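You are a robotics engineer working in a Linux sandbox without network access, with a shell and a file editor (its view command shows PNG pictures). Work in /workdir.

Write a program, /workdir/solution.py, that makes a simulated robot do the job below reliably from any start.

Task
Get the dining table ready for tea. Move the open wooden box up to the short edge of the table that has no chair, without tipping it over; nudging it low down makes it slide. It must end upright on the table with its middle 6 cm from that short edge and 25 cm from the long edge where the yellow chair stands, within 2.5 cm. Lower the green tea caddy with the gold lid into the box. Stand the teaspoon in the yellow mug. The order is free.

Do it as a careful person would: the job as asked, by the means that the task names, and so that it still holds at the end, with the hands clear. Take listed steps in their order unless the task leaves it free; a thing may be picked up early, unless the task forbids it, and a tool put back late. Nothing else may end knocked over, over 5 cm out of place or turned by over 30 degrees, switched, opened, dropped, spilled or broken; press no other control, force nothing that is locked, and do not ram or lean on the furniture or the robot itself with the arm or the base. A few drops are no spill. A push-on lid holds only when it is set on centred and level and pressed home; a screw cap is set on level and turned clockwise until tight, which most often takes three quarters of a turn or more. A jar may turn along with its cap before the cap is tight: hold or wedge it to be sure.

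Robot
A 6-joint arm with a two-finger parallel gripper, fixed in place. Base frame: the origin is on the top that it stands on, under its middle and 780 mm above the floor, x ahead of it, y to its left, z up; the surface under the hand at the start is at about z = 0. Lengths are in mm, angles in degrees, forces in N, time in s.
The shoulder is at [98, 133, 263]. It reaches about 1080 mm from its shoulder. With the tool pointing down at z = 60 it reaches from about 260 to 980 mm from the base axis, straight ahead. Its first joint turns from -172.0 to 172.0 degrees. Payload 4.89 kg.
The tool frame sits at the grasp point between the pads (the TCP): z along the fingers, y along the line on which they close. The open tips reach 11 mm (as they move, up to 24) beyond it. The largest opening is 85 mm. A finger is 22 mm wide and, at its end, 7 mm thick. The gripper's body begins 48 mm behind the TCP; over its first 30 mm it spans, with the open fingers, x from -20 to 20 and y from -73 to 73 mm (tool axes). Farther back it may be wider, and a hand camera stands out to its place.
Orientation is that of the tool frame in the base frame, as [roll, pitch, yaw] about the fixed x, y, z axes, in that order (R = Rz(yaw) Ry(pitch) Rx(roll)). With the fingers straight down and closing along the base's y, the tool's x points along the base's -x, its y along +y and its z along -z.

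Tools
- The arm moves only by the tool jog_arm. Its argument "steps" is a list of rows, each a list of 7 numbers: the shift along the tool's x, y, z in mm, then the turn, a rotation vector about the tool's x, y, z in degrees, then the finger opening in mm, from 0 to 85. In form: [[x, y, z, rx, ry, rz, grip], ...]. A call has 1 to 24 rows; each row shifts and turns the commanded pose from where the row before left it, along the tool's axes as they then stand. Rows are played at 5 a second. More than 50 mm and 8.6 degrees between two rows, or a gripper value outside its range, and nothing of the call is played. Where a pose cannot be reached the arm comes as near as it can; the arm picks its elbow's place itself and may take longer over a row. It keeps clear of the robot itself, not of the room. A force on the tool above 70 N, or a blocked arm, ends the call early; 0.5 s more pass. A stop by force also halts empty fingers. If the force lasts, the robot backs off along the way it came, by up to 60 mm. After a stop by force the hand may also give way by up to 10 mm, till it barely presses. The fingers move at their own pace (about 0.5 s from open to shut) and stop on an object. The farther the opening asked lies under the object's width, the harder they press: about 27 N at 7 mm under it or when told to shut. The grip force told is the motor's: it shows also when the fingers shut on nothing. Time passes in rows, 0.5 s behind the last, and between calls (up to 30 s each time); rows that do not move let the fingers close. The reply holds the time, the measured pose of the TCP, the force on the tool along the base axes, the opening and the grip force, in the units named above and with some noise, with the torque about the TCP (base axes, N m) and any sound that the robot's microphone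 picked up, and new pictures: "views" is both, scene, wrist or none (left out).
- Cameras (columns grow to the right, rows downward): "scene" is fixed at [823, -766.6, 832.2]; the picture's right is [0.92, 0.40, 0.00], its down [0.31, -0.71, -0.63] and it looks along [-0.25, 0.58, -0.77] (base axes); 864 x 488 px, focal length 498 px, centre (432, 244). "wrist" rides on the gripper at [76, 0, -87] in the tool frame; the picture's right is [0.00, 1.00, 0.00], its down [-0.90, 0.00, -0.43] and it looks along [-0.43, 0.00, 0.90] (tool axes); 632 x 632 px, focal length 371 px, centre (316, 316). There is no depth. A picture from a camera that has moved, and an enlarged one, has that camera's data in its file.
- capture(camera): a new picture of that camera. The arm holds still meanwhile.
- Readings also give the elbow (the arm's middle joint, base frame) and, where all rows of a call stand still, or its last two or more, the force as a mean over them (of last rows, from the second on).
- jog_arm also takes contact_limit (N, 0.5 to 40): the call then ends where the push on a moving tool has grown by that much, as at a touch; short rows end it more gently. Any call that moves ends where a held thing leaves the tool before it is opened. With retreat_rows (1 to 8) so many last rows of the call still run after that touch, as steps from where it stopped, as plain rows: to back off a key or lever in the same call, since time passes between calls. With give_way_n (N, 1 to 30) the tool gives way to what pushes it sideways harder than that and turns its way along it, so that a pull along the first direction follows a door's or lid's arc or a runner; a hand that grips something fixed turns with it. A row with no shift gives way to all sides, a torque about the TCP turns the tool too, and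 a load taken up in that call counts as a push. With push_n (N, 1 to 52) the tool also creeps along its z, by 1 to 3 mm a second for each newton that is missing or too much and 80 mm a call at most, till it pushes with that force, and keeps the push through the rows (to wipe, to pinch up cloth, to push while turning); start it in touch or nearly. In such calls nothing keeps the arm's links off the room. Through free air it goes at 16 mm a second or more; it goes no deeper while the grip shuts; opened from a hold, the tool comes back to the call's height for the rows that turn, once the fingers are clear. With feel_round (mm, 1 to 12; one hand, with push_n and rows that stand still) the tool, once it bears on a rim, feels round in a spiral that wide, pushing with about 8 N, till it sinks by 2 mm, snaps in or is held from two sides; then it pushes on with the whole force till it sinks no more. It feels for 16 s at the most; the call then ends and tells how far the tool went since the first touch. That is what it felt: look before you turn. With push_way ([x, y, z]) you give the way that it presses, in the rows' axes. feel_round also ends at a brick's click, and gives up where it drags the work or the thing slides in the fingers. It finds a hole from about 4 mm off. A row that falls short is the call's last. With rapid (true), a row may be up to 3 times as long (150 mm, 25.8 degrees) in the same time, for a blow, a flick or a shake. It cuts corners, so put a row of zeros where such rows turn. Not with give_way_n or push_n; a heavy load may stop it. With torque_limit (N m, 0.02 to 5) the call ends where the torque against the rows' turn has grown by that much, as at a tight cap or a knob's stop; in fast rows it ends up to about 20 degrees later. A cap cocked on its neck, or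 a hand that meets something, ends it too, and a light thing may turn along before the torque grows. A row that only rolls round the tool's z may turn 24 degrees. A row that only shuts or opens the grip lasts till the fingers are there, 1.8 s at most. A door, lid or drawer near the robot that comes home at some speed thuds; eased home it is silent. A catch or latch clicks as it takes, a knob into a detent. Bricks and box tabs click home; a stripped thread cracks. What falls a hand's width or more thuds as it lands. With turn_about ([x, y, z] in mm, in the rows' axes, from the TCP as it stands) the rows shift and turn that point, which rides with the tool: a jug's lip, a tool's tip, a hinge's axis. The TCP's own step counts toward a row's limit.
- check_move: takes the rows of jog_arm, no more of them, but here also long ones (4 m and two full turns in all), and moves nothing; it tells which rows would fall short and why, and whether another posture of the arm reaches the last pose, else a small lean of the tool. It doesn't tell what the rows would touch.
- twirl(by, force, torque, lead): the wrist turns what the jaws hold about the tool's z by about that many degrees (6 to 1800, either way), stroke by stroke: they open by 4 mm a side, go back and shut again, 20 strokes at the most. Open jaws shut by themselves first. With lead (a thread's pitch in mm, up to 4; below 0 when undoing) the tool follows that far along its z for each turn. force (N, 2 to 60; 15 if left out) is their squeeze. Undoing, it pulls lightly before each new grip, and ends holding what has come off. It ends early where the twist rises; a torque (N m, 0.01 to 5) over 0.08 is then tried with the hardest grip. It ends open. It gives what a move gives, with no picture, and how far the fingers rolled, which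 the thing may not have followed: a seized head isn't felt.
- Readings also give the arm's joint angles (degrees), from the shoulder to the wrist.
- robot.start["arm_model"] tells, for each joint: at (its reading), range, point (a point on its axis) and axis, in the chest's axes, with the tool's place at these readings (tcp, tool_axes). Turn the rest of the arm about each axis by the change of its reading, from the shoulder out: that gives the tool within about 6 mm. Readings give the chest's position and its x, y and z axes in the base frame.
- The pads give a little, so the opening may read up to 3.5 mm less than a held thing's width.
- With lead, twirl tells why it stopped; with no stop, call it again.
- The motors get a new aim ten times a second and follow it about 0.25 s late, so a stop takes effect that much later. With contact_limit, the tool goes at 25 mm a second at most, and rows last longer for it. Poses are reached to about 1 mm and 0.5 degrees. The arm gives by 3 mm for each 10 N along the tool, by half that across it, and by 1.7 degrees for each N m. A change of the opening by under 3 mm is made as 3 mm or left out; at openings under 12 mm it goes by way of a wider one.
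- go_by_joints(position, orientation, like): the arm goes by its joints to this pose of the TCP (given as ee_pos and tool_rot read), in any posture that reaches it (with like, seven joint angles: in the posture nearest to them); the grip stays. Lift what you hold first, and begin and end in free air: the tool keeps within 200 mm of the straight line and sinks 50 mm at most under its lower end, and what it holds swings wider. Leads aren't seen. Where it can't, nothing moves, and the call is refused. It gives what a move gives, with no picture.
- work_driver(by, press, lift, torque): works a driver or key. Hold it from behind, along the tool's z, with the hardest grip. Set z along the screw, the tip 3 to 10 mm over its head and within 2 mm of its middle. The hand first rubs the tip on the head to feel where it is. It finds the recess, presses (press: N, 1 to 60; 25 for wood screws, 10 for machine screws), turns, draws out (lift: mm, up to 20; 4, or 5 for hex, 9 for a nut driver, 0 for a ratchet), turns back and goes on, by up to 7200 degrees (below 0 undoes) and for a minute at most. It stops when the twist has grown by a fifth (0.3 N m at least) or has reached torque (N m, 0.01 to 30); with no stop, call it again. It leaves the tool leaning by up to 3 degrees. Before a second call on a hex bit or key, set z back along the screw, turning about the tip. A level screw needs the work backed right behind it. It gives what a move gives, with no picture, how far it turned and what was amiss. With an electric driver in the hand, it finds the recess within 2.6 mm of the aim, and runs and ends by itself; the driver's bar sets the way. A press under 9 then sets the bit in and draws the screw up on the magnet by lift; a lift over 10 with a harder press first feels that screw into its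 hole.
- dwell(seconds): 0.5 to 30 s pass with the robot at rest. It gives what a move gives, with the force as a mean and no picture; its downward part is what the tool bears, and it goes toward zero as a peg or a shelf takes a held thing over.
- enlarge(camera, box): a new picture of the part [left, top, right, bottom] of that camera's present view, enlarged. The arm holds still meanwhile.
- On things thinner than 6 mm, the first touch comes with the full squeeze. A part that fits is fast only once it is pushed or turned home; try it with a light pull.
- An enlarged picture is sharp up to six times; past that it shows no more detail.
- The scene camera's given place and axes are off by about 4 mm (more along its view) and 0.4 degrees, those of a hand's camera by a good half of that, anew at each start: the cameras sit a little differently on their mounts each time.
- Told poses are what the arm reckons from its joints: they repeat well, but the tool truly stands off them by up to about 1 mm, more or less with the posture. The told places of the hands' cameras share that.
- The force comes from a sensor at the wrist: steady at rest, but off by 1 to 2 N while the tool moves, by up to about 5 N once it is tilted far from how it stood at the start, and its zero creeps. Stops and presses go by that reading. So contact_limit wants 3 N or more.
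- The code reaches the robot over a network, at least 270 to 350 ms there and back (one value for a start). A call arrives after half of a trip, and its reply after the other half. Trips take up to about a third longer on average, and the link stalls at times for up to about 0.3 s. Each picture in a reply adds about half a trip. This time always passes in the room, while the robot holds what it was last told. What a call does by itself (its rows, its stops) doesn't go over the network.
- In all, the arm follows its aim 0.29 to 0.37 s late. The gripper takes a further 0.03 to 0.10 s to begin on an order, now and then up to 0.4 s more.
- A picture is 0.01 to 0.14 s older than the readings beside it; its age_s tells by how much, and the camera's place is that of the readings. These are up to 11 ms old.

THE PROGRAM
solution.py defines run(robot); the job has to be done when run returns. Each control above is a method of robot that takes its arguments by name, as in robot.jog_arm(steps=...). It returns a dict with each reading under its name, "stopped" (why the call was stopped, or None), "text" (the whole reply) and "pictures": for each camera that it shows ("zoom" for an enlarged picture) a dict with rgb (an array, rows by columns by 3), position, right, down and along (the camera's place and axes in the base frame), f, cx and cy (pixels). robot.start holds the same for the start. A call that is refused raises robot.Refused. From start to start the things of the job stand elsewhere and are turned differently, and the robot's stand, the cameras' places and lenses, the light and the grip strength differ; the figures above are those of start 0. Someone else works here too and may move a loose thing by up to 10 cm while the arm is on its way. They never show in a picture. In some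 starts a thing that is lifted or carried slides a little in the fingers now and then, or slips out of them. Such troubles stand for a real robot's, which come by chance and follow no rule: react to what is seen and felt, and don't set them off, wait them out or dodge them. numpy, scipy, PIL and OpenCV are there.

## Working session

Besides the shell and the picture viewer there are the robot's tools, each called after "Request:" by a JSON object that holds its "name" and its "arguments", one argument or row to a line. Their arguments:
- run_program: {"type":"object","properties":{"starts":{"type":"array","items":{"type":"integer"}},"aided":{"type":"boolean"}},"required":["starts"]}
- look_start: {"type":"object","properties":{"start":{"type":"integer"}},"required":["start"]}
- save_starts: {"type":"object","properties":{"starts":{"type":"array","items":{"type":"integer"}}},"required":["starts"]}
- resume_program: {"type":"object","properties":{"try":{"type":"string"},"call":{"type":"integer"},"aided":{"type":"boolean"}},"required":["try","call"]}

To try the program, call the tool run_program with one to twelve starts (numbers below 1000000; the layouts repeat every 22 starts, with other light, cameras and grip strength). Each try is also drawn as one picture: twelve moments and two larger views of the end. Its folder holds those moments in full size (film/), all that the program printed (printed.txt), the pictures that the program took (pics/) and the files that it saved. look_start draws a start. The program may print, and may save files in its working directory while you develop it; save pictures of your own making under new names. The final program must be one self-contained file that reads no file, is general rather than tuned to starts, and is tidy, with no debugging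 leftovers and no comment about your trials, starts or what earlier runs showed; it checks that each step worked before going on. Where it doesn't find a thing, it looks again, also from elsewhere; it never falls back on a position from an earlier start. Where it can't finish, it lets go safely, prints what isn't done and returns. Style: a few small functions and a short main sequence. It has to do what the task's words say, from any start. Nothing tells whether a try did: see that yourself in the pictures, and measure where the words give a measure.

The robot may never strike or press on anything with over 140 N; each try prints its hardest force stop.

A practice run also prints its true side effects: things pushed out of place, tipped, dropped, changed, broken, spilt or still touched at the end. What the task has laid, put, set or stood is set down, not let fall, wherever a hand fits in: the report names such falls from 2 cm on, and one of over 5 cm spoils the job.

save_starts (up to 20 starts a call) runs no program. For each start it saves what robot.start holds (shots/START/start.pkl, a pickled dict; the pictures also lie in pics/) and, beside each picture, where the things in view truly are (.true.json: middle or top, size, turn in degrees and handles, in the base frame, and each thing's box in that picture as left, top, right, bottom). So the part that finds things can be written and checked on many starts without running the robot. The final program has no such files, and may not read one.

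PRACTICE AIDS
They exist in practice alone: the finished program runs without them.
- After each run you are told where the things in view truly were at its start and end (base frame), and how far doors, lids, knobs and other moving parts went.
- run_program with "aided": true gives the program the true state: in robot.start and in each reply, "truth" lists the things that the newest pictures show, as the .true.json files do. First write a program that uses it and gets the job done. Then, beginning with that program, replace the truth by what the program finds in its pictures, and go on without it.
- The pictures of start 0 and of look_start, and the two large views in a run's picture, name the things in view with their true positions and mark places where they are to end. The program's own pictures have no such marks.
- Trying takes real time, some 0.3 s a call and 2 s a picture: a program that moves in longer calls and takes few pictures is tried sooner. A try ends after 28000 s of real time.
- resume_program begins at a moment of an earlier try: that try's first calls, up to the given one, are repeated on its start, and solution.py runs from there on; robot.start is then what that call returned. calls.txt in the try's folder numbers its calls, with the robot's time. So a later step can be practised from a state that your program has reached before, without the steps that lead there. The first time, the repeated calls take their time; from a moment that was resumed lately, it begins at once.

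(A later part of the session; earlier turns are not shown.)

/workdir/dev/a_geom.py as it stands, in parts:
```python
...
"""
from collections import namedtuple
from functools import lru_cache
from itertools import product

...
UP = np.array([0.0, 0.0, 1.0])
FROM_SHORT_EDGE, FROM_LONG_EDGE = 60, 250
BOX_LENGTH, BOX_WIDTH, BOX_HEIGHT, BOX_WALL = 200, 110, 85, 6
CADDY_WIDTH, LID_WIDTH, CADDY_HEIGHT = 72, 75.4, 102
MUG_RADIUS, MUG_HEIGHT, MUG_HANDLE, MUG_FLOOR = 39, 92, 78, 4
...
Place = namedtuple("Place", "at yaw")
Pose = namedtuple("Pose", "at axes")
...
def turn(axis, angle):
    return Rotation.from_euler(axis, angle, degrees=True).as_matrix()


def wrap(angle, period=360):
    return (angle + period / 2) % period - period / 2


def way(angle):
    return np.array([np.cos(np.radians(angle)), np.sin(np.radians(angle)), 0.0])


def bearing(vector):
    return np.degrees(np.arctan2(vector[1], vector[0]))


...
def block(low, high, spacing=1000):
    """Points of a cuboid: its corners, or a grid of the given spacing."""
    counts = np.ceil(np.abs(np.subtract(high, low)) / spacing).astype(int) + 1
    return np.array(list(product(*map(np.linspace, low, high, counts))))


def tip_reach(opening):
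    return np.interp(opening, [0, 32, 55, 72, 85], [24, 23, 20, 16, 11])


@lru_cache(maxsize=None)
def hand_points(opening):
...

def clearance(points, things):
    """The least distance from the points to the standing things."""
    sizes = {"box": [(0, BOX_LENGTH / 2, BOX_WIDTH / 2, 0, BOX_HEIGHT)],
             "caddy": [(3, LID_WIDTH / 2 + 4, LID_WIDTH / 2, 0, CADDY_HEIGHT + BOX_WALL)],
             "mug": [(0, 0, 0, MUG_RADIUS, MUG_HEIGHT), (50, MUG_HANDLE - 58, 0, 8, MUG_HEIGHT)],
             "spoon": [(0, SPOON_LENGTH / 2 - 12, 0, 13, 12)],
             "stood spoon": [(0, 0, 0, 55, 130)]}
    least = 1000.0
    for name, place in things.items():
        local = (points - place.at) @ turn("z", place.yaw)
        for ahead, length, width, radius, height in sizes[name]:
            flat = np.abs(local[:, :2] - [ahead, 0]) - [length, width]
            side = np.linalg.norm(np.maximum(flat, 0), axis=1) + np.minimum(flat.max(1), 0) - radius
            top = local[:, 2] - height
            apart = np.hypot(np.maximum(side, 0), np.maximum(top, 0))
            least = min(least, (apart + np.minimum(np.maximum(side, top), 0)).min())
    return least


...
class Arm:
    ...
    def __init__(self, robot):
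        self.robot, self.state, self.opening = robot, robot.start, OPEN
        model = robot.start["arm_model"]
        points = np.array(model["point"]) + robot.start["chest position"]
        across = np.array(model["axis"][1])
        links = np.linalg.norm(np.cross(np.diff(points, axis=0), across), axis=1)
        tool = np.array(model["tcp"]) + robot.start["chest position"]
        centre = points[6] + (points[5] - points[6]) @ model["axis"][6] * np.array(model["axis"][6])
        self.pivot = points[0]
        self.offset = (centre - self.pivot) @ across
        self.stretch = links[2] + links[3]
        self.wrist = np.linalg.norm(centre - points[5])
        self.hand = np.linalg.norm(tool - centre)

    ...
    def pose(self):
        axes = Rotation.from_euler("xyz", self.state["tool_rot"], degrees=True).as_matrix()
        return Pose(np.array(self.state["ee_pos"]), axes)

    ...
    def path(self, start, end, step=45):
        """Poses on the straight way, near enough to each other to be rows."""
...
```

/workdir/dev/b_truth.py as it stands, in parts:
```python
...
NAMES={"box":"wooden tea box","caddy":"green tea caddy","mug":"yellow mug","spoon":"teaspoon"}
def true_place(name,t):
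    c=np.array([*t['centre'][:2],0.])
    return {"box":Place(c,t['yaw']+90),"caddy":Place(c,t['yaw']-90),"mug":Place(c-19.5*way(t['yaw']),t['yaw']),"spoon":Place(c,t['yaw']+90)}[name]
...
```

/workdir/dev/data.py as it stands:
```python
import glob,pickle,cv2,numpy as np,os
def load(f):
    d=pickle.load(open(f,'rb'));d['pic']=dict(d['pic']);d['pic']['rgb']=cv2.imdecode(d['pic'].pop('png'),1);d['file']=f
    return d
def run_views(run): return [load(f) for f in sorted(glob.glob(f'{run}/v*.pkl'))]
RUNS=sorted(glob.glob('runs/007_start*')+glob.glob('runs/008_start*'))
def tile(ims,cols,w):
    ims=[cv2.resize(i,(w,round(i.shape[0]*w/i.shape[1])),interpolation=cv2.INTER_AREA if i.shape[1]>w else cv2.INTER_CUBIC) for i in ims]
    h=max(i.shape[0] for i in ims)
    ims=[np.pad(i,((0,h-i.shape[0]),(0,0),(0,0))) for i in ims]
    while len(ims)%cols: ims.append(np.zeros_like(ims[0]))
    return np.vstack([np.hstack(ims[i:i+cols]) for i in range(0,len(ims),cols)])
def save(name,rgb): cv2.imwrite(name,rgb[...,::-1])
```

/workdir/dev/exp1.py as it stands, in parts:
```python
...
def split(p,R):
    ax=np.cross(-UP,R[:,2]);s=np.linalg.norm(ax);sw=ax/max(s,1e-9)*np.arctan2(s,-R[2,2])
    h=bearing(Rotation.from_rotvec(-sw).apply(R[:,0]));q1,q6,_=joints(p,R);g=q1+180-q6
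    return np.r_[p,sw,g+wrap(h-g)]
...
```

View /tmp/m.png

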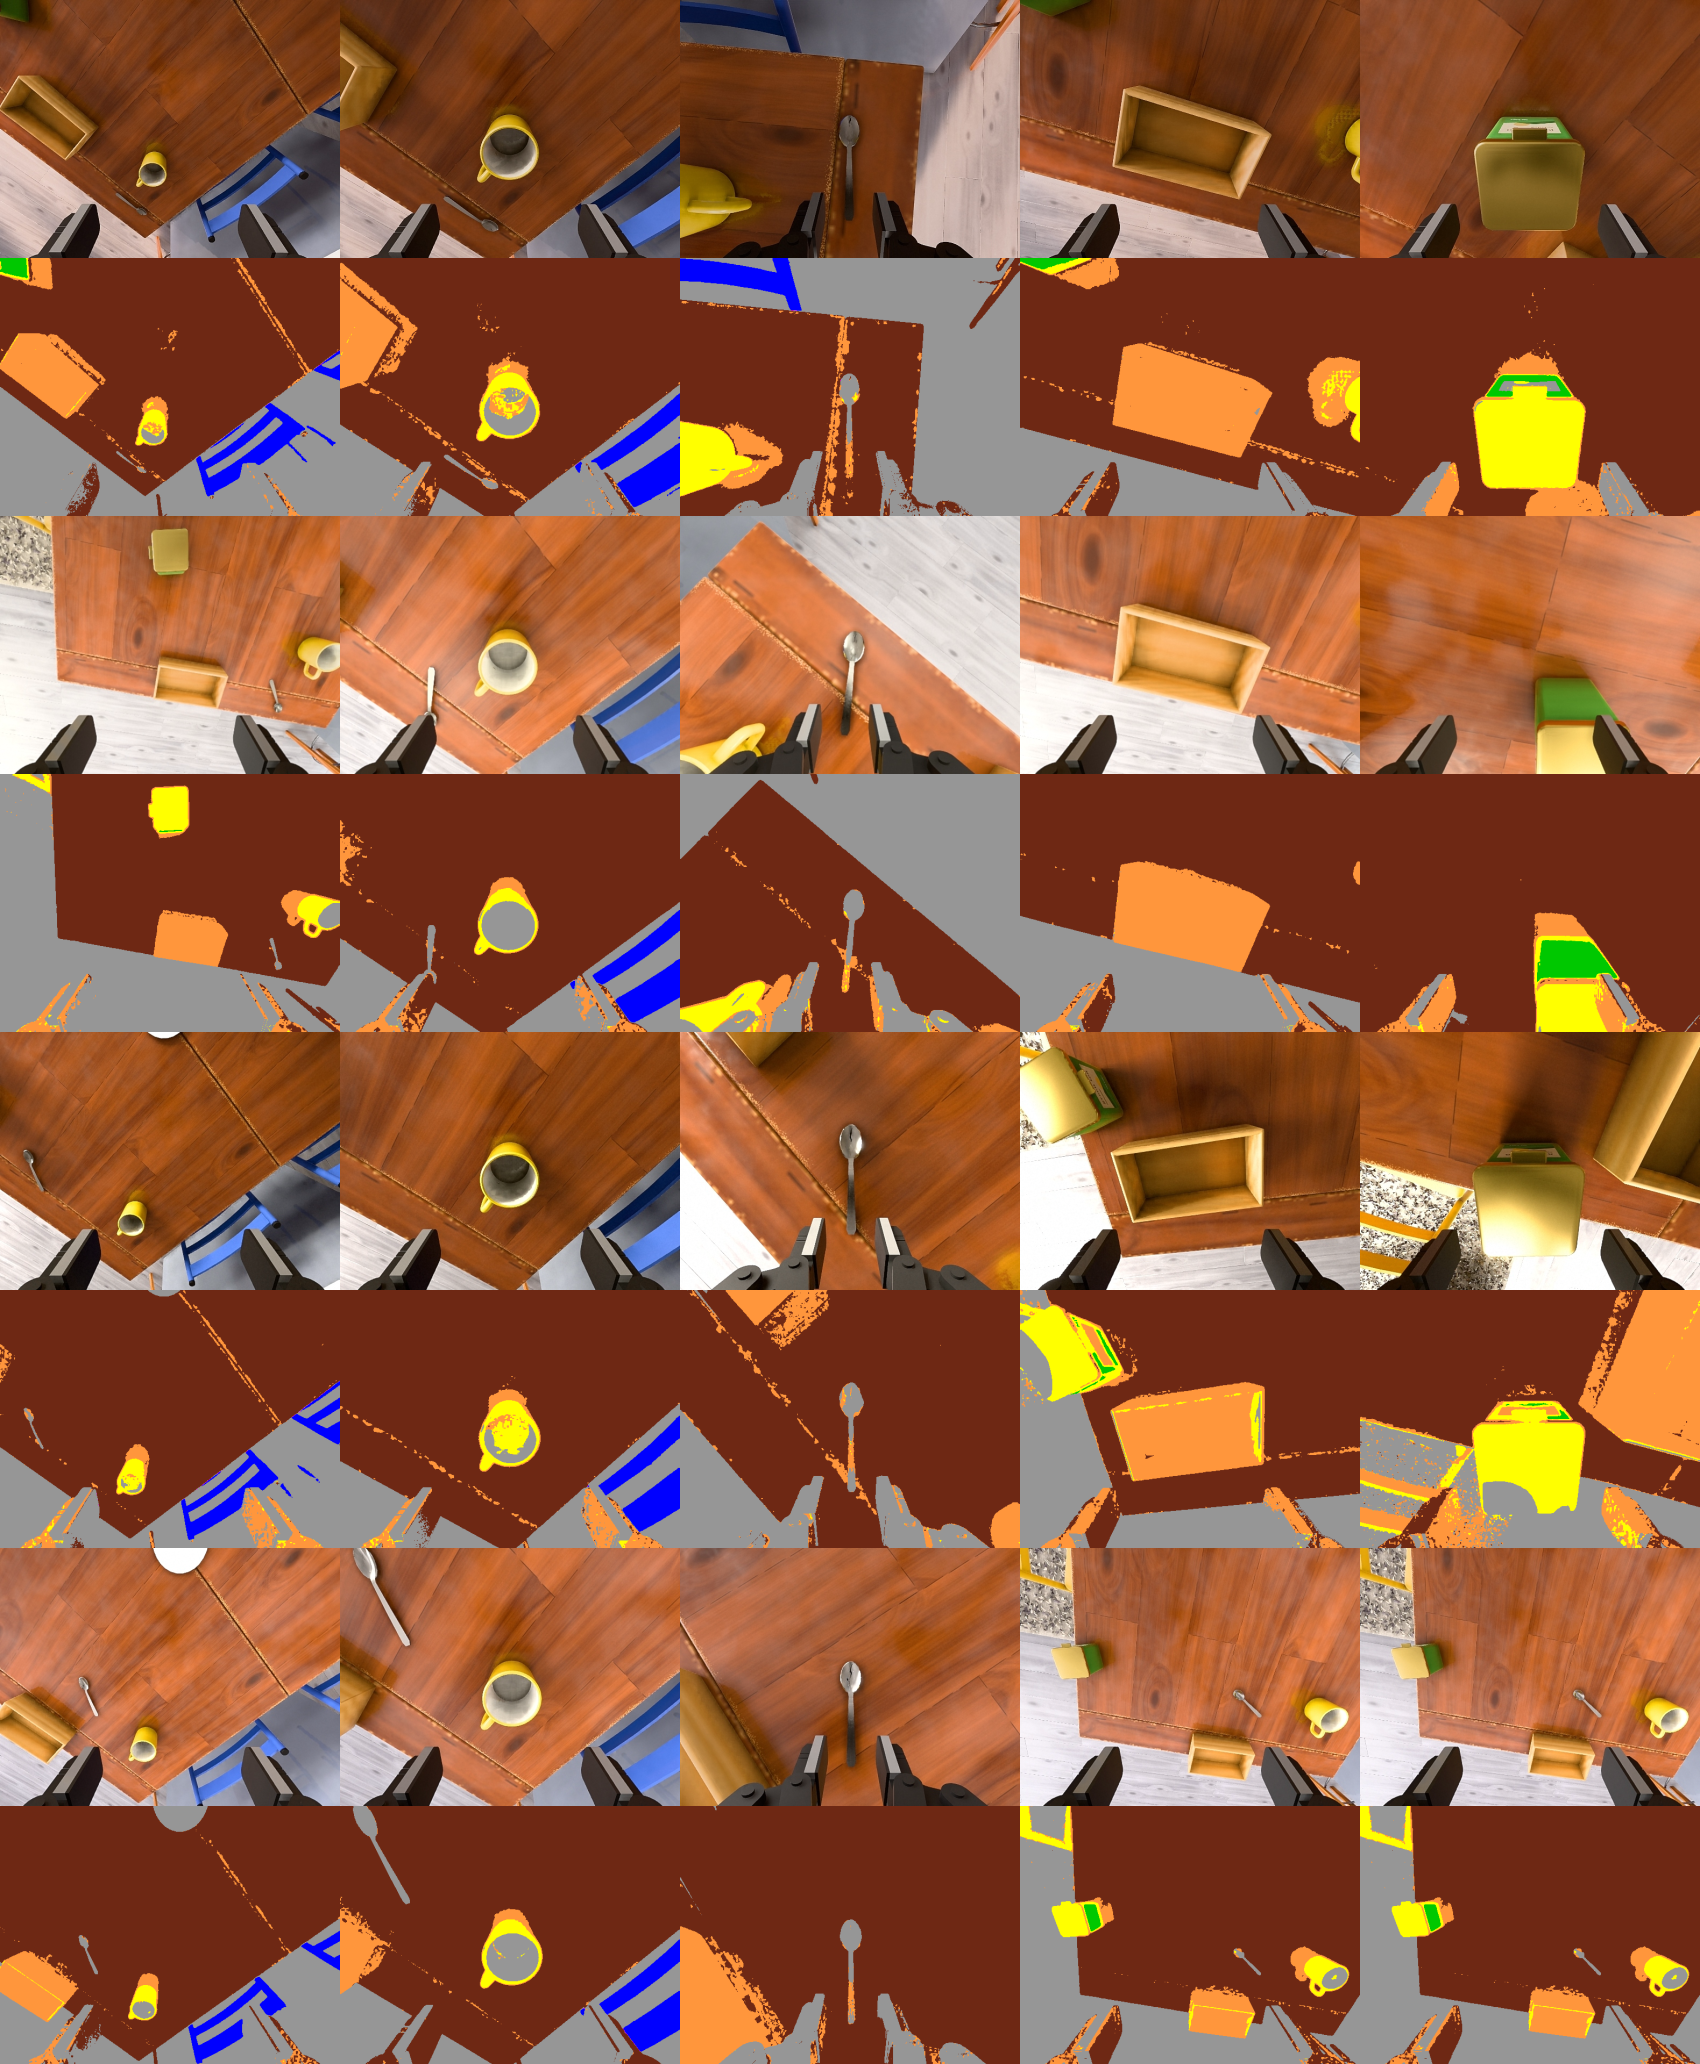

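```bash
cd /workdir; cat > dev/b_sight.py <<'E'


# ---------------------------------------------------------------- pictures

TABLE, WOOD, GOLD, GREEN, BLUE, GREY = range(6)

# How much each of these six colours speaks for or against a kind of surface.
PAINTS = {"wood": (-1, 1, 0.4, 0, -1, -0.5),
          "gold": (-1, -0.5, 1, -0.5, -1, 0),
          "green": (-1, -0.3, 0.2, 1, -1, 0),
          "glaze": (-1, -0.3, 1, -1, -1, 0.4),
          "china": (-1, 0, 0.4, -1, -1, 1),
          "steel": (-1, 0, 0.2, 0, -1, 1),
          "not steel": (0, 0, -0.2, 0, 0, -1)}


def oval(length, width, height, ahead=0):
    return np.array([way(angle) * [length, width, 0] + [ahead, 0, height] for angle in range(0, 360, 20)])


def tin(width, low, high):
    """A square block with rounded corners."""
    return np.array([(width / 2 - 6) * np.sign(way(angle)) + 6 * way(angle) + height * UP
                     for angle in range(15, 360, 30) for height in (low, high)])


SPOON = [("not steel", np.vstack([block((-73, -12, 2), (-72, 12, 2)), oval(28, 21, 6, 46)])),
         ("steel", np.array([[-67, -5.5, 2], [-67, 5.5, 2], [26, 3.2, 11], [26, -3.2, 11]])),
         ("steel", oval(21, 13.5, 7, 46))]
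CADDY = [("green", tin(CADDY_WIDTH, 0, 92)),
         ("gold", block((36, -11.5, 94), (45, 11.5, 97))),
         ("gold", tin(LID_WIDTH, 92, CADDY_HEIGHT - 1))]

# Each thing: the colour that gives it away, that colour's height, and its parts from back to front.
SHAPES = {"box": (WOOD, 45, [("wood", block((-BOX_LENGTH / 2, -BOX_WIDTH / 2, 0),
                                            (BOX_LENGTH / 2, BOX_WIDTH / 2, BOX_HEIGHT)))]),
          "mug": (GOLD, 60, [("glaze", block((36, -6, 68), (66, 6, 78))),
                             ("glaze", block((64, -6, 36), (74, 6, 70))),
                             ("glaze", np.vstack([oval(36, 36, 2), oval(MUG_RADIUS, MUG_RADIUS, MUG_HEIGHT)])),
                             ("china", oval(35, 35, MUG_HEIGHT))]),
          "caddy": (GOLD, 95, CADDY),
          "spoon": (GREY, 6, SPOON)}


def hsv(rgb, white):
    balanced = cv2.GaussianBlur(np.float32(rgb / white / 255), (3, 3), 0.6)
    return cv2.split(cv2.cvtColor(balanced, cv2.COLOR_RGB2HSV))


def judge_light(pictures):
    """The colour of the grey floor, and how vivid the table looks against it."""
    rgb = np.vstack([picture["rgb"][::4, ::4] for picture in pictures])
    high, low = rgb.max(axis=2), rgb.min(axis=2)
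    white = np.median(rgb[(low > 70) & (high < 250) & (low > 0.72 * high)], axis=0)
    white /= white.mean()
    hue, saturation, _ = hsv(rgb, white)
    return white, np.median(saturation[(hue < 28) & (saturation > 0.35)])


class View:
    """A wrist picture, sorted by colour; where the fingers are it has none."""

    def __init__(self, picture, light, arm):
        white, vivid = light
        self.eye = np.array(picture["position"])
        lens = [[picture["f"], 0, picture["cx"] - 0.5], [0, picture["f"], picture["cy"] - 0.5], [0, 0, 1]]
        self.matrix = np.array(lens) @ [picture["right"], picture["down"], picture["along"]]
        hue, saturation, value = hsv(picture["rgb"], white)
        hues = [24, 33, 38, 44, 60, 80, 170, 200, 300, 330]
        order = np.array([TABLE, WOOD, WOOD, GOLD, GOLD, GREEN, GREEN, BLUE, BLUE, TABLE])
        colourful = np.clip((saturation * value / (value + 0.03) / vivid - 0.45) / 0.2, 0, 1)
        self.colours = np.float32([colourful * np.interp(hue, hues, order == colour)
                                   for colour in range(GREY)] + [1 - colourful])
        fingers = np.zeros(hue.shape, np.uint8)
        for part in finger_blocks(arm.width):
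            fill(fingers, self.pixels(arm.pose.at + part @ arm.pose.axes.T), 1)
        self.colours *= 1 - cv2.dilate(fingers, np.ones((9, 9)))

    def pixels(self, points):
        seen = (points - self.eye) @ self.matrix.T
        return seen[:, :2] / np.maximum(seen[:, 2:], 5)

    def ground(self, pixels, height):
        rays = np.c_[pixels, np.ones(len(pixels))] @ np.linalg.inv(self.matrix).T
        return self.eye + rays * (height - self.eye[2]) / np.minimum(rays[:, 2:], -1e-6)

    def sample(self, points):
        """The colours seen toward these points."""
        column, row = np.round(self.pixels(points)).astype(int).T
        _, rows, columns = self.colours.shape
        inside = (column >= 0) & (column < columns) & (row >= 0) & (row < rows)
        return self.colours[:, row * inside, column * inside] * inside

    def match(self, parts):
        """How many pixels speak for these painted parts, and how many could."""
        outlines = [self.pixels(points) for _, points in parts]
        corners, size = np.vstack(outlines), self.colours.shape[:0:-1]
        left, top = np.clip(corners.min(axis=0), 0, size).astype(int)
        right, bottom = np.clip(corners.max(axis=0) + 2, 0, size).astype(int)
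        if left == right or top == bottom:
            return np.zeros(2)
        labels = np.full((bottom - top, right - left), len(parts), np.uint8)
        for label, outline in enumerate(outlines):
            fill(labels, outline - [left, top], label)
        masks = np.float32(labels.ravel() == np.arange(len(parts))[:, None])
        counts = masks @ self.colours[:, top:bottom, left:right].reshape(6, -1).T
        paints = np.array([PAINTS[paint] for paint, _ in parts])
        return np.array([(counts * paints).sum(), counts.sum(axis=1) @ paints.max(axis=1)])

    def patches(self, colour, height, table):
        """The middles and long ways of the larger patches of a colour on the table."""
        mask = np.zeros(self.colours.shape[1:], np.uint8)
        rows, columns = np.nonzero(self.colours[colour] > 0.6)
        mask[rows, columns] = table.margin(self.ground(np.c_[columns, rows], height)) > 3 - height / 2
        count, labels, sizes, _ = cv2.connectedComponentsWithStats(mask)
        places = []
        for label in 1 + np.argsort(-sizes[1:, cv2.CC_STAT_AREA])[:5]:
            if sizes[label, cv2.CC_STAT_AREA] > 80:
                points = self.ground(np.argwhere(labels == label)[:, ::-1], height)
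                longest = np.linalg.eigh(np.cov(points[:, :2].T))[1][:, 1]
                places.append(Place(points.mean(axis=0) * [1, 1, 0], bearing(longest)))
        return places


def fill(image, outline, value):
    hull = cv2.convexHull(np.int32(np.clip(outline, -5000, 5000) * 16))
    cv2.fillConvexPoly(image, hull, value, shift=4)


def fit(views, parts, seeds, frame=Pose(np.zeros(3), np.eye(3))):
    """The place in a frame's plane where the parts best cover their colours, and how well."""
    def match(state):
        cos, sin, _ = way(state[2])
        axes = frame.axes @ [[cos, -sin, 0], [sin, cos, 0], [0, 0, 1]]
        at = frame.at + frame.axes[:, :2] @ state[:2]
        placed = [(paint, at + points @ axes.T) for paint, points in parts]
        return sum(view.match(placed) for view in views)

    def polish(state, step):
        simplex = state + step * np.vstack([np.zeros(3), np.eye(3)])
        options = {"initial_simplex": simplex, "xatol": step / 20, "fatol": np.inf}
        return minimize(lambda state: -match(state)[0], state, method="Nelder-Mead", options=options).x

    def best(states, count=1):
        return sorted(states, key=lambda state: -match(state)[0])[:count]

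    starts = best([np.r_[seed.at[:2], seed.yaw] for seed in seeds], 4)
    state, = best([polish(start, 12) for start in starts])
    state, = best([polish(state + [0, 0, quarter], 4) for quarter in (0, 90, 180, 270)])
    score, possible = match(state)
    return Place(np.r_[state[:2], 0], wrap(state[2])), score / (possible + 100)


def find(name, views, table):
    """Where a thing stands on the table, and how well that fits the pictures."""
    colour, height, parts = SHAPES[name]
    seeds = [Place(patch.at, patch.yaw + angle) for view in views
             for patch in view.patches(colour, height, table) for angle in range(0, 360, 30)]
    return fit(views, parts, seeds) if seeds else (None, 0)


class Table:
    """The table's end that has no chair: its edges, and where the box is to stand."""

    def __init__(self, views, pivot):
        points = block((-1300, -1300, 0), (1300, 1300, 0), 5) + pivot * [1, 1, 0]
        colours = sum(view.sample(points) for view in views)
        seen = colours.sum(axis=0) > 0.5
        points, colours = points[seen], colours[:, seen] / colours[:, seen].sum(axis=0)
        votes = colours[TABLE] - colours[BLUE] - colours[GREY]
        middle = np.median(points[votes > 0.5], axis=0)
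        yaw = max(np.arange(0, 90, 2.0), key=lambda yaw: self.edges(points[::7], votes[::7], middle, yaw)[0])
        yaw = max(yaw + np.arange(-2, 2, 0.2), key=lambda yaw: self.edges(points, votes, middle, yaw)[0])
        _, self.ways, self.limits = self.edges(points, votes, middle, yaw)
        beyond = points @ self.ways.T - self.limits
        strips = (beyond > 20) & (beyond < 350) & (np.roll(beyond, 1, 1) < 0) & (np.roll(beyond, -1, 1) < 0)
        yellow, blue = (colours[[GOLD, BLUE]] @ strips) / (strips.sum(axis=0) + 1)
        free = np.argmin(np.where(strips.sum(axis=0) > 3000, yellow + blue, 2))
        chair = max((free + 1) % 4, (free - 1) % 4, key=lambda side: yellow[side])
        self.debug = yaw, yellow.round(3), blue.round(3), strips.sum(axis=0), free, chair
        self.goal = Place((self.limits[free] - FROM_SHORT_EDGE) * self.ways[free]
                          + (self.limits[chair] - FROM_LONG_EDGE) * self.ways[chair],
                          bearing(self.ways[chair]))

    @staticmethod
    def edges(points, votes, middle, yaw):
        """The rectangle of this yaw that holds the most votes: their sum, and its sides."""
        ways = np.array([way(yaw + quarter) for quarter in (0, 90, 180, 270)])
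        spans, limits = (points - middle) @ ways.T, np.full(4, 250)
        for side in 2 * [0, 1, 2, 3]:
            within = np.delete(spans < limits, side, axis=1).all(axis=1) & (spans[:, side] > 0)
            limits[side] = np.bincount(spans[within, side].astype(int), votes[within]).cumsum().argmax() + 1
        return votes[(spans < limits).all(axis=1)].sum(), ways, limits + ways @ middle

    def margin(self, points):
        """How far inside the table's edges the points lie."""
        return (self.limits - points @ self.ways.T).min(axis=-1)
E
python3 - <<'E'
s=open('/workdir/dev/a_geom.py').read()
old=s[s.index('@lru_cache'):s.index('def clearance')]
new='''def finger_blocks(opening, spacing=1000):
    """Cuboids that enclose the fingers and the palm, in tool axes."""
    half, tip = opening / 2, tip_reach(opening)
    finger = [block((-11, half, tip - 22), (11, half + 8, tip), spacing),
              block((-13, half, tip - 32), (13, half + 18, tip - 22), spacing),
              block((-19, half, -48), (19, half + 30, tip - 32), spacing),
              block((-20, 0, -78), (20, 50 + 0.55 * half, -48), spacing)]
    return finger + [part * [1, -1, 1] for part in finger]


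@lru_cache(maxsize=None)
def hand_points(opening):
    """Points that fill the gripper and its camera, in tool axes."""
    return np.vstack([*finger_blocks(opening, 14),
                      block((-28, -40, -200), (28, 40, -78), 25),
                      block((-40, -25, -200), (40, 25, -78), 25),
                      block((-56, -16, -115), (-32, 16, -79), 16),
                      block((40, -13, -115), (98, 13, -81), 16)])


'''
open('/workdir/dev/a_geom.py','w').write(s.replace(old,new))
E
cat > dev/ev.py <<'E'
import sys,time;sys.path.insert(0,'dev')
from data import *
from types import SimpleNamespace as NS
exec(open('dev/a_geom.py').read());exec(open('dev/b_truth.py').read());exec(open('dev/b_sight.py').read())
PIVOT=np.array([60.,0,263])
def view(v,light): return View(v['pic'],light,NS(width=v['width'],pose=Pose(*v['pose'])))
def err(name,p,v):
    t=true_place(name,v['truth'][NAMES[name]])
    return p.at-t.at,wrap(p.yaw-t.yaw,180 if name=='box' else 360)
def setup(r):
    V=run_views(r);light=judge_light([v['pic'] for v in V[:4]]);views=[view(v,light) for v in V[:4]]
    return V,light,views,Table(views,PIVOT)
if __name__=='__main__':
  for r in RUNS:
    t0=time.time();V,light,views,table=setup(r);t1=time.time()
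    g=np.array([*V[0]['truth']['yellow mug']['centre'][:2],0])+[-233,-489,0]
    s=f"{r[-7:]} goal {((table.goal.at-g)@turn('z',-46.4))[:2].round()} {wrap(table.goal.yaw,180):.1f} {table.debug[1:]}\n     "
    for name in SHAPES:
        p,q=find(name,views,table);d,a=err(name,p,V[3]);s+=f" {name} {d[:2].round(1)} {a:.1f} q{q:.2f}"
    print(s,f'{t1-t0:.1f}s {time.time()-t1:.1f}s')
E
python3 dev/ev.py
```

```text
_start1 goal [-12. -15.] 43.4 (array([0.   , 0.   , 0.164, 0.   ]), array([0.177, 0.   , 0.   , 0.   ]), array([14976,     0,  7715, 10429]), np.int64(3), np.int64(2))
      box [-2.9 -0.4] -0.9 q0.92 mug [-1.7 -3.3] 0.1 q0.91 caddy [-1.6 -3.4] 0.7 q0.85 spoon [-1.8 -1.6] -0.7 q0.73 0.8s 0.6s
start11 goal [ -6. -12.] 43.6 (array([0.   , 0.   , 0.054, 0.   ]), array([0.181, 0.   , 0.   , 0.   ]), array([13842,     0,  8892,  9986]), np.int64(3), np.int64(2))
      box [4.2 1.7] -0.1 q0.80 mug [-400.4 -239. ] -73.6 q0.28 caddy [ 4.4 -0.5] 0.3 q0.79 spoon [ 5.3 -0.2] 0.1 q0.71 0.8s 0.7s
start21 goal [-12.  -8.] 43.6 (array([0.   , 0.   , 0.193, 0.001]), array([0.181, 0.   , 0.   , 0.   ]), array([14105,     0,  9479,  9722]), np.int64(3), np.int64(2))
      box [-3.   7.6] -0.0 q0.84 mug [-585.9 -539.5] 61.2 q0.86 caddy [1.4 2.9] 0.7 q0.80 spoon [-0.6  3.4] -0.0 q0.69 0.7s 0.6s
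_start8 goal [ -5. -14.] 43.4 (array([0.   , 0.   , 0.111, 0.   ]), array([0.193, 0.   , 0.   , 0.   ]), array([14288,     0,  8225, 10326]), np.int64(3), np.int64(2))
      box [ 2.5 -2.6] -0.5 q0.82 mug [ 4.8 -2.5] -0.6 q0.86 caddy [ 1.6 -4. ] -0.9 q0.86 spoon [ 5.9 -3.2] 0.1 q0.63 0.8s 0.7s
_start0 goal [-14. -16.] 43.4 (array([0.  , 0.  , 0.11, 0.  ]), array([0.18, 0.  , 0.  , 0.  ]), array([14859,     0,  8853, 10176]), np.int64(3), np.int64(2))
      box [-4.5  2.2] 0.2 q0.82 mug [-352.6 -245.1] -104.7 q0.26 caddy [-1.2 -1.5] -0.6 q0.75 spoon [-1.  -2.6] 0.6 q0.58 0.7s 0.7s
start10 goal [-11. -13.] 43.4 (array([0.   , 0.   , 0.048, 0.   ]), array([0.183, 0.   , 0.   , 0.   ]), array([14811,     0,  8845, 10223]), np.int64(3), np.int64(2))
      box [0.6 1.1] -1.0 q0.72 mug [-574.4 -505.8] 59.9 q0.69 caddy [ 0.8 -1.1] -1.6 q0.70 spoon [2.1 0. ] -0.1 q0.67 0.7s 0.6s
start12 goal [ -9. -18.] 43.4 (array([0.   , 0.   , 0.124, 0.   ]), array([0.185, 0.   , 0.   , 0.   ]), array([13581,     0,  8160, 10291]), np.int64(3), np.int64(2))
      box [-4.5 -0.5] -0.3 q0.84 mug [ 0.2 -3. ] -0.8 q0.88 caddy [-1.7 -2.4] -0.7 q0.80 spoon [ 0.7 -4. ] 0.4 q0.64 0.7s 0.7s
start13 goal [-11. -13.] 43.4 (array([0.   , 0.   , 0.166, 0.   ]), array([0.193, 0.   , 0.   , 0.   ]), array([14003,     0,  8787,  9895]), np.int64(3), np.int64(2))
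      box [-1.7  1.5] -0.5 q0.90 mug [-0.4 -1.6] -1.2 q0.91 caddy [ 1.3 -0.3] -1.0 q0.80 spoon [-0.6  0.8] -0.6 q0.76 0.8s 0.6s
start14 goal [ -9. -15.] 43.4 (array([0.   , 0.   , 0.05 , 0.002]), array([0.176, 0.   , 0.   , 0.   ]), array([15235,     0,  9498, 10012]), np.int64(3), np.int64(2))
      box [-1.5  0.5] -0.4 q0.79 mug [-0.9 -2.1] 2.0 q0.76 caddy [ 0.9 -4.9] 2.2 q0.69 spoon [-0.5 -1.6] 1.1 q0.58 0.8s 0.6s
_start2 goal [ -7. -16.] 43.4 (array([0.   , 0.   , 0.063, 0.   ]), array([0.189, 0.   , 0.   , 0.   ]), array([14331,     0,  8213, 10291]), np.int64(3), np.int64(2))
      box [-2.2 -1.5] -0.5 q0.78 mug [ 1.7 -3.8] 0.5 q0.79 caddy [-1.8 -2.5] 0.1 q0.79 spoon [ 2.2 -7.5] 1.1 q0.69 0.7s 0.6s
start21 goal [-12.  -8.] 43.6 (array([0.   , 0.   , 0.191, 0.001]), array([0.181, 0.   , 0.   , 0.   ]), array([14239,     0,  9438,  9679]), np.int64(3), np.int64(2))
      box [-2.9  7.6] -0.2 q0.84 mug [-585.7 -539. ] 64.8 q0.86 caddy [1.4 2.9] 0.2 q0.80 spoon [-0.3  3.4] 0.1 q0.70 0.7s 0.6s
_start3 goal [-14. -11.] 43.4 (array([0.   , 0.   , 0.075, 0.   ]), array([0.178, 0.   , 0.   , 0.   ]), array([14310,     0,  8076, 10260]), np.int64(3), np.int64(2))
      box [0.3 3.5] 0.3 q0.76 mug [-1.4 -0.7] -2.2 q0.82 caddy [ 0.6 -1.4] -0.3 q0.76 spoon [-0.1 -0.9] 1.4 q0.60 0.7s 0.7s
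_start4 goal [-12. -11.] 43.6 (array([0.   , 0.   , 0.181, 0.   ]), array([0.182, 0.   , 0.   , 0.   ]), array([15091,     0,  8718, 10172]), np.int64(3), np.int64(2))
      box [-2.8  1.5] 0.2 q0.90 mug [-2.1  0.8] 1.8 q0.88 caddy [-2.7  1.9] 2.0 q0.72 spoon [-302.  -141.3] -25.9 q0.12 0.7s 0.7s
_start5 goal [-10. -13.] 43.2 (array([0.   , 0.   , 0.071, 0.   ]), array([0.186, 0.   , 0.   , 0.   ]), array([13550,     0,  8105, 10301]), np.int64(3), np.int64(2))
      box [-1.4  0.4] -0.3 q0.85 mug [ 0.1 -2.6] 2.4 q0.84 caddy [-0.3  0.6] -0.9 q0.77 spoon [-1.  -1.7] -0.8 q0.56 0.7s 0.6s
_start6 goal [-12.  -8.] 43.6 (array([0.   , 0.   , 0.074, 0.   ]), array([0.167, 0.   , 0.   , 0.   ]), array([15312,     0,  9469,  9989]), np.int64(3), np.int64(2))
      box [-0.1  3.5] -0.1 q0.86 mug [0.9 2.9] 0.3 q0.79 caddy [-0.9  2.2] -0.0 q0.55 spoon [-0.1  3.7] 0.0 q0.64 0.8s 0.6s
_start9 goal [-13. -16.] 43.4 (array([0.   , 0.   , 0.189, 0.   ]), array([0.192, 0.   , 0.   , 0.   ]), array([14206,     0,  8778,  9983]), np.int64(3), np.int64(2))
      box [-4.4 -1.2] 0.2 q0.93 mug [-4.  -3.5] 0.2 q0.91 caddy [-4.1 -0.8] 1.1 q0.79 spoon [-2.5 -2. ] -0.8 q0.76 0.8s 0.7s
```

```bash
cd /workdir; python3 - <<'E'
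s=open('dev/b_sight.py').read()
old=s[s.index('# Each thing: the colour'):s.index('def hsv')]
new='''MUG = [("glaze", block((36, -6, 68), (66, 6, 78))),
       ("glaze", block((64, -6, 36), (74, 6, 70))),
       ("glaze", np.vstack([oval(36, 36, 2), oval(MUG_RADIUS, MUG_RADIUS, MUG_HEIGHT)])),
       ("china", oval(35, 35, MUG_HEIGHT))]
BOX = [("wood", block((-BOX_LENGTH / 2, -BOX_WIDTH / 2, 0), (BOX_LENGTH / 2, BOX_WIDTH / 2, BOX_HEIGHT)))]
SHAPES = {"box": BOX, "mug": MUG, "caddy": CADDY, "spoon": SPOON}


'''
s=s.replace('\n\n'+old,'\n'+new) if False else s.replace(old,new)
old=s[s.index('    def patches'):s.index('def fill')]
new='''    def over(self, table, height):
        """This view without the pixels that nothing so high on the table could cover."""
        shape = self.colours.shape[1:]
        pixels = np.argwhere(np.ones(shape))[:, ::-1]
        margins = [table.margin(self.ground(pixels, z)) for z in (0, height)]
        view = copy(self)
        view.colours = self.colours * (np.maximum(*margins) > 3 - height / 5).reshape(shape)
        return view

    def patches(self, paint, height):
        """The middles and long ways of the larger patches of a paint."""
        mask = np.uint8(np.tensordot(PAINTS[paint], self.colours, 1) > 0.35)
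        _, labels, sizes, _ = cv2.connectedComponentsWithStats(cv2.medianBlur(mask, 3))
        places = []
        for label in 1 + np.argsort(-sizes[1:, cv2.CC_STAT_AREA])[:6]:
            if sizes[label, cv2.CC_STAT_AREA] > 60:
                points = self.ground(np.argwhere(labels == label)[:, ::-1], height)
                longest = np.linalg.eigh(np.cov(points[:, :2].T))[1][:, 1]
                places.append(Place(points.mean(axis=0) * [1, 1, 0], bearing(longest)))
        return places


'''
s=s.replace(old,new)
old=s[s.index('    colour, height, parts = SHAPES'):s.index('    return fit(views, parts, seeds) if')]
new='''    parts = SHAPES[name]
    paint, top = parts[-1]
    views = [view.over(table, top[:, 2].max()) for view in views]
    seeds = [Place(patch.at, patch.yaw + angle) for view in views
             for patch in view.patches(paint, top[:, 2].mean()) for angle in range(0, 360, 30)]
'''
s=s.replace(old,new)
open('dev/b_sight.py','w').write(s)
s=open('dev/a_geom.py').read()
s=s.replace('from collections import namedtuple\n','from collections import namedtuple\nfrom copy import copy\n')
open('dev/a_geom.py','w').write(s)
s=open('dev/ev.py').read()
s=s.replace(" {table.debug[1:]}\\n     "," {(table.limits-table.ways@(g-[286,-626,0])).round()}")
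open('dev/ev.py','w').write(s)
E
python3 dev/ev.py
```

```text
_start1 goal [-12. -15.] 43.4 [484. 516. 487. 699.] box [-3.   0.1] -0.7 q0.91 mug [-1.6 -3.2] -0.1 q0.91 caddy [-1.6 -3.2] 0.4 q0.85 spoon [-2.1 -1.5] -0.5 q0.74 0.7s 1.5s
start11 goal [ -6. -12.] 43.6 [490. 584. 486. 705.] box [4.  1.8] -0.1 q0.80 mug [ 4.  -0.2] 0.6 q0.89 caddy [ 4.4 -0.6] 0.6 q0.79 spoon [ 6.5 -1.2] 0.1 q0.73 0.7s 1.5s
start21 goal [-12.  -8.] 43.6 [488. 635. 482. 698.] box [-2.8  8. ] 0.4 q0.84 mug [2.2 2.8] 1.8 q0.90 caddy [1.5 2.8] 0.5 q0.80 spoon [-0.4  3.6] 0.3 q0.70 0.7s 1.4s
_start8 goal [ -5. -14.] 43.4 [490. 522. 486. 707.] box [ 2.6 -2.6] -0.4 q0.82 mug [ 4.7 -2.6] -0.4 q0.86 caddy [ 1.5 -3.5] -1.0 q0.86 spoon [ 5.8 -3.1] 0.0 q0.64 0.7s 1.5s
_start0 goal [-14. -16.] 43.4 [486. 579. 488. 698.] box [-4.1  1.6] 0.4 q0.82 mug [-3.  -1.7] 1.4 q0.82 caddy [-1.2 -1.6] -0.1 q0.75 spoon [-1.3 -2.4] 1.2 q0.59 0.7s 1.5s
start10 goal [-11. -13.] 43.4 [490. 580. 485. 701.] box [0.6 1.2] -0.7 q0.72 mug [ 1.9 -0.2] 0.5 q0.78 caddy [ 1.4 -0.7] -2.4 q0.71 spoon [1.9 0.3] 0.2 q0.67 0.7s 1.4s
start12 goal [ -9. -18.] 43.4 [488. 541. 490. 702.] box [-4.4 -0.5] -0.3 q0.84 mug [ 0.4 -3.2] -0.5 q0.88 caddy [-1.7 -2.3] -0.7 q0.80 spoon [ 0.8 -4.2] 0.6 q0.64 0.7s 1.3s
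start13 goal [-11. -13.] 43.4 [485. 583. 485. 700.] box [-1.1  1.2] -0.5 q0.90 mug [-0.5 -1.3] -0.6 q0.91 caddy [ 1.2 -0.2] -2.0 q0.80 spoon [-0.5  0.6] -0.4 q0.76 0.7s 1.3s
start14 goal [ -9. -15.] 43.4 [487. 626. 488. 702.] box [-1.4  0.7] -0.4 q0.79 mug [-0.9 -2.3] 1.8 q0.76 caddy [ 0.6 -4.6] 2.2 q0.69 spoon [ 0.5 -1.9] 1.3 q0.58 0.7s 1.4s
_start2 goal [ -7. -16.] 43.4 [487. 525. 489. 705.] box [-2.1 -1.6] -0.5 q0.78 mug [ 1.5 -3.9] 0.9 q0.79 caddy [-2.1 -2.1] 1.9 q0.79 spoon [ 2.1 -6.6] 1.5 q0.68 0.6s 1.3s
start21 goal [-12.  -8.] 43.6 [489. 638. 482. 698.] box [-2.9  7.6] -0.1 q0.84 mug [2.2 2.8] 1.3 q0.90 caddy [1.5 2.9] 0.2 q0.80 spoon [-0.3  3.5] 0.1 q0.69 0.6s 1.3s
_start3 goal [-14. -11.] 43.4 [485. 526. 484. 697.] box [0.7 3.8] 0.2 q0.76 mug [-1.3 -1.2] 0.2 q0.82 caddy [ 0.7 -2.2] 0.4 q0.76 spoon [-0.  -0.9] 1.1 q0.60 0.6s 1.4s
_start4 goal [-12. -11.] 43.6 [484. 575. 485. 698.] box [-2.8  1.5] 0.3 q0.90 mug [-2.4  1.1] 0.6 q0.88 caddy [-2.4  2. ] 1.9 q0.72 spoon [-1.3  1.2] 0.7 q0.45 0.7s 1.3s
_start5 goal [-10. -13.] 43.2 [487. 546. 483. 702.] box [-1.4  0.4] -0.4 q0.85 mug [ 0.  -2.4] 2.2 q0.83 caddy [-0.1  0.7] -0.8 q0.77 spoon [-0.8 -1. ] -0.9 q0.56 0.7s 1.4s
_start6 goal [-12.  -8.] 43.6 [487. 624. 483. 699.] box [-0.2  3.5] -0.1 q0.86 mug [0.6 2.8] 0.4 q0.80 caddy [-1.   1.8] -0.7 q0.56 spoon [-0.1  3.8] 0.1 q0.63 0.7s 1.3s
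_start9 goal [-13. -16.] 43.4 [481. 586. 489. 698.] box [-4.4 -1.4] 0.2 q0.94 mug [-3.8 -3.7] 0.2 q0.91 caddy [-4.  -0.7] 0.8 q0.79 spoon [-2.2 -3.3] -0.9 q0.77 0.7s 1.4s
```

```bash
cd /workdir; cat > dev/ev2.py <<'E'
exec(open('dev/ev.py').read().split("if __name__")[0])
import collections
R=collections.defaultdict(list)
for r in RUNS:
    V,light,views,table=setup(r)
    for i,v in enumerate(V):
        if ' ' not in v['tag'] or ('start9' in r and i>12): continue
        name=v['tag'].split()[1];p,q=find(name,[view(v,light)],table);pose=Pose(*v['pose'])
        t=v['truth'][NAMES[name]]
        key=(v['tag'],int(round(pose.at[2]/45)*45),'held' if 60<v['width']<80 and name=='box' and pose.at[2]>170 else '')
        if p is None: print('NONE',v['file'],v['tag']);continue
        d,a=err(name,p,v);h=bearing(pose.axes[:,0]);d=d@turn('z',h)
        R[key].append((d[0],d[1],a,q))
        if np.abs(d).max()>5 or abs(a)>4 or q<.5: print(v['file'],key,d.round(1),round(a,1),round(q,2))
for k in sorted(R):
    A=np.array(R[k]);print(k,len(A),'med',np.median(A,0).round(1),'mad',(1.48*np.median(np.abs(A-np.median(A,0)),0)).round(1),'qmin',A[:,3].min().round(2))
E
python3 dev/ev2.py
```

```text
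runs/007_start1/v06.pkl ('stayed spoon', 135, '') [-267.6   28.6    0. ] 52.3 0.62
runs/007_start1/v16.pkl ('stayed caddy', 90, '') [-5.6  1.4  0. ] -0.7 0.79
runs/007_start1/v19.pkl ('stayed box', 135, '') [ 15.8 -29.8   0. ] 24.2 0.52
runs/007_start11/v07.pkl ('stayed spoon', 45, '') [-128.  -141.5    0. ] -103.4 0.0
runs/007_start11/v08.pkl ('stayed mug', 225, '') [-79.2 -14.1   0. ] -86.2 0.35
runs/007_start11/v09.pkl ('stayed mug', 135, '') [-0.9  0.8  0. ] 89.4 0.95
runs/007_start11/v13.pkl ('stayed caddy', 90, '') [-4.7 -1.4  0. ] -89.7 0.86
runs/007_start11/v16.pkl ('stayed box', 180, '') [  3.3 -16.5   0. ] 8.1 0.57
runs/007_start11/v18.pkl ('stayed box', 135, '') [-94.9  -1.6   0. ] -0.4 0.28
runs/007_start21/v07.pkl ('stayed spoon', 45, '') [ -88.8 -105.3    0. ] -128.4 0.67
runs/007_start21/v09.pkl ('stayed mug', 135, '') [ 1.7 -1.8  0. ] 4.4 0.94
runs/007_start8/v06.pkl ('stayed spoon', 135, '') [161.9 163.5   0. ] 88.9 0.4
runs/007_start8/v09.pkl ('stayed mug', 135, '') [-0.4  2.   0. ] 88.6 0.89
runs/007_start8/v13.pkl ('stayed caddy', 90, '') [-2.9  7.2  0. ] -57.1 0.78
runs/007_start8/v14.pkl ('stayed box', 180, 'held') [-3.2  1.1  0. ] 0.1 0.44
runs/007_start8/v16.pkl ('stayed box', 135, '') [19.2 30.8  0. ] -26.0 0.46
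runs/008_start0/v16.pkl ('stayed box', 135, '') [17.7 30.3  0. ] -23.9 0.51
runs/008_start10/v07.pkl ('stayed spoon', 45, '') [150.6  78.7   0. ] -57.7 0.06
runs/008_start10/v08.pkl ('stayed mug', 225, '') [-1.4  0.7  0. ] 47.4 0.92
runs/008_start10/v09.pkl ('stayed mug', 135, '') [-0.9  1.4  0. ] 4.2 0.83
runs/008_start10/v13.pkl ('stayed caddy', 90, '') [-3.4  0.6  0. ] 89.7 0.86
runs/008_start10/v14.pkl ('stayed box', 180, 'held') [-2.7 -1.5  0. ] -0.2 0.47
runs/008_start10/v16.pkl ('stayed box', 135, '') [-1.5 -0.5  0. ] 0.4 0.47
runs/008_start12/v07.pkl ('stayed spoon', 45, '') [ 66.6 -52.9   0. ] 57.7 0.26
runs/008_start12/v14.pkl ('stayed caddy', 90, '') [-1.1  4.2  0. ] 92.0 0.79
runs/008_start12/v17.pkl ('stayed box', 135, '') [ 17.6 -24.3   0. ] 22.7 0.5
runs/008_start13/v07.pkl ('stayed spoon', 45, '') [  -8.4 -155.9    0. ] -132.5 0.8
runs/008_start13/v16.pkl ('stayed caddy', 90, '') [-1.5 -5.9  0. ] 55.5 0.66
runs/008_start13/v19.pkl ('stayed box', 135, '') [-0.9 -1.2  0. ] 0.4 0.39
runs/008_start13/v27.pkl ('stayed mug', 135, '') [-0.8 -0.4  0. ] 47.9 0.94
runs/008_start14/v07.pkl ('stayed spoon', 45, '') [-65.6  -0.6   0. ] 178.8 0.08
runs/008_start14/v16.pkl ('stayed caddy', 90, '') [ 0.2 -8.2  0. ] 58.2 0.78
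runs/008_start14/v17.pkl ('stayed box', 180, 'held') [-7.6 -0.1  0. ] -5.9 0.37
runs/008_start14/v19.pkl ('stayed box', 135, '') [21.7 30.1  0. ] -24.1 0.54
runs/008_start14/v23.pkl ('inspect mug', 270, '') [-0.4  0.6  0. ] -138.1 0.84
runs/008_start14/v27.pkl ('stayed mug', 135, '') [4.8 0.2 0. ] 86.1 0.74
runs/008_start2/v09.pkl ('stayed mug', 135, '') [0.8 4.2 0. ] 5.0 0.82
runs/008_start2/v13.pkl ('stayed caddy', 90, '') [-0.7  8.1  0. ] -59.7 0.74
runs/008_start2/v14.pkl ('stayed box', 180, 'held') [-1.3  1.6  0. ] -0.1 0.46
runs/008_start2/v16.pkl ('stayed box', 135, '') [ 0.2 -0.1  0. ] 0.4 0.48
runs/008_start3/v06.pkl ('stayed spoon', 135, '') [ 155.1 -197.2    0. ] 22.7 0.17
runs/008_start3/v09.pkl ('stayed mug', 135, '') [-0.7  0.9  0. ] 63.2 0.84
runs/008_start3/v16.pkl ('stayed box', 135, '') [-85.7  -3.2   0. ] 1.5 0.29
runs/008_start4/v08.pkl ('stayed mug', 225, '') [ 5.3 -1.4  0. ] 0.4 0.92
runs/008_start4/v09.pkl ('stayed mug', 135, '') [6.  0.1 0. ] 6.2 0.95
runs/008_start4/v13.pkl ('stayed caddy', 90, '') [2.1 5.7 0. ] -59.6 0.72
runs/008_start4/v16.pkl ('stayed box', 135, '') [21.8 27.2  0. ] -24.3 0.53
runs/008_start5/v06.pkl ('stayed spoon', 135, '') [ 210.7 -218.8    0. ] -3.8 0.09
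runs/008_start5/v08.pkl ('stayed mug', 225, '') [2.8 1.5 0. ] -149.2 0.94
runs/008_start5/v09.pkl ('stayed mug', 135, '') [4.8 1.9 0. ] 4.2 0.89
runs/008_start5/v13.pkl ('stayed caddy', 90, '') [-0.7  0.3  0. ] 89.5 0.87
runs/008_start5/v16.pkl ('stayed box', 135, '') [23.8 31.   0. ] -25.4 0.49
runs/008_start6/v07.pkl ('stayed spoon', 45, '') [-101.6 -126.6    0. ] -127.0 0.88
runs/008_start6/v08.pkl ('stayed mug', 225, '') [ 0.8 -0.5  0. ] 48.8 0.88
runs/008_start6/v09.pkl ('stayed mug', 135, '') [ 5.8 -0.1  0. ] 18.8 0.85
runs/008_start6/v13.pkl ('stayed caddy', 90, '') [1.9 0.5 0. ] 1.1 0.45
runs/008_start6/v16.pkl ('stayed box', 135, '') [-88.7  -1.3   0. ] 0.5 0.27
runs/008_start6/v19.pkl ('inspect box', 270, '') [ 5.8 -1.5  0. ] -0.2 0.66
runs/008_start9/v09.pkl ('stayed mug', 135, '') [1.6 4.2 0. ] 46.1 0.94
runs/008_start9/v13.pkl ('stayed caddy', 90, '') [1.4 8.1 0. ] -57.2 0.77
('inspect box', 270, '') 55 med [ 1.8 -0.5 -0.1  0.7] mad [2.9 1.9 0.3 0.1] qmin 0.59
('inspect caddy', 270, '') 14 med [-0.6  0.1 -0.2  0.9] mad [2.1 1.5 0.2 0. ] qmin 0.82
('inspect mug', 270, '') 31 med [-0.3  0.1 -0.5  0.9] mad [1.6 1.5 0.4 0. ] qmin 0.79
('stayed box', 135, '') 26 med [ 0.2 -0.6 -0.3  0.6] mad [4.8 1.8 0.9 0.2] qmin 0.27
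('stayed box', 180, '') 1 med [  3.3 -16.5   8.1   0.6] mad [0. 0. 0. 0.] qmin 0.57
('stayed box', 180, 'held') 13 med [-1.4 -1.1 -0.1  0.5] mad [2.5 1.5 0.2 0.1] qmin 0.37
('stayed caddy', 90, '') 14 med [-1.3  0.6  0.1  0.8] mad [ 2.7  4.2 85.3  0.1] qmin 0.45
('stayed caddy', 135, '') 15 med [-1.3  0.3 -0.3  0.9] mad [2.  2.1 0.4 0.1] qmin 0.61
('stayed mug', 135, '') 14 med [ 1.   0.9 12.5  0.9] mad [ 2.7  1.6 13.   0.1] qmin 0.74
('stayed mug', 225, '') 14 med [ 0.6 -0.1  1.   0.9] mad [2.2 2.1 1.1 0. ] qmin 0.35
('stayed spoon', 45, '') 18 med [-0.3 -1.4 -0.1  0.7] mad [4.8 3.8 1.  0.2] qmin 0.0
('stayed spoon', 135, '') 18 med [ 0.9 -1.2  0.4  0.7] mad [2.1 2.  0.6 0.1] qmin 0.09
```

```bash
cd /workdir; cat > dev/show.py <<'E'
exec(open('dev/ev.py').read().split("if __name__")[0])
def overlay(v,vw,name,p,col=(0,255,255),im=None):
    im=v['pic']['rgb'].copy() if im is None else im
    if p is not None:
      for paint,pts in SHAPES[name]:
        if paint.startswith('not'): continue
        h=cv2.convexHull(np.int32(np.clip(vw.pixels(p.at+pts@turn('z',p.yaw).T),-3000,3000)*16));cv2.polylines(im,[h],True,col,2,cv2.LINE_AA,4)
    return im
def shade(im,vw):
    m=vw.colours.sum(0)<.5;im[m]=im[m]//2+[60,0,60];return im
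if __name__=='__main__':
    ims=[];cache={}
    for f in sys.argv[1:]:
        r,n=f.split('/');r='runs/'+r
        if r not in cache: cache[r]=setup(r)
        V,light,views,table=cache[r];v=V[int(n)-1];vw=view(v,light);name=v['tag'].split()[1]
        p,q=find(name,[vw],table);im=overlay(v,vw,name,p);im=overlay(v,vw,name,true_place(name,v['truth'][NAMES[name]]),(0,255,0),im)
        ims.append(shade(im,vw))
    save('/tmp/m.png',tile(ims,4,440))
E
python3 dev/show.py 008_start0/16 008_start3/16 007_start11/16 008_start14/17 007_start11/7 008_start6/7 008_start10/7 008_start14/7 007_start8/6 008_start3/6 008_start5/6 007_start11/8
```

```text
(no output)
```

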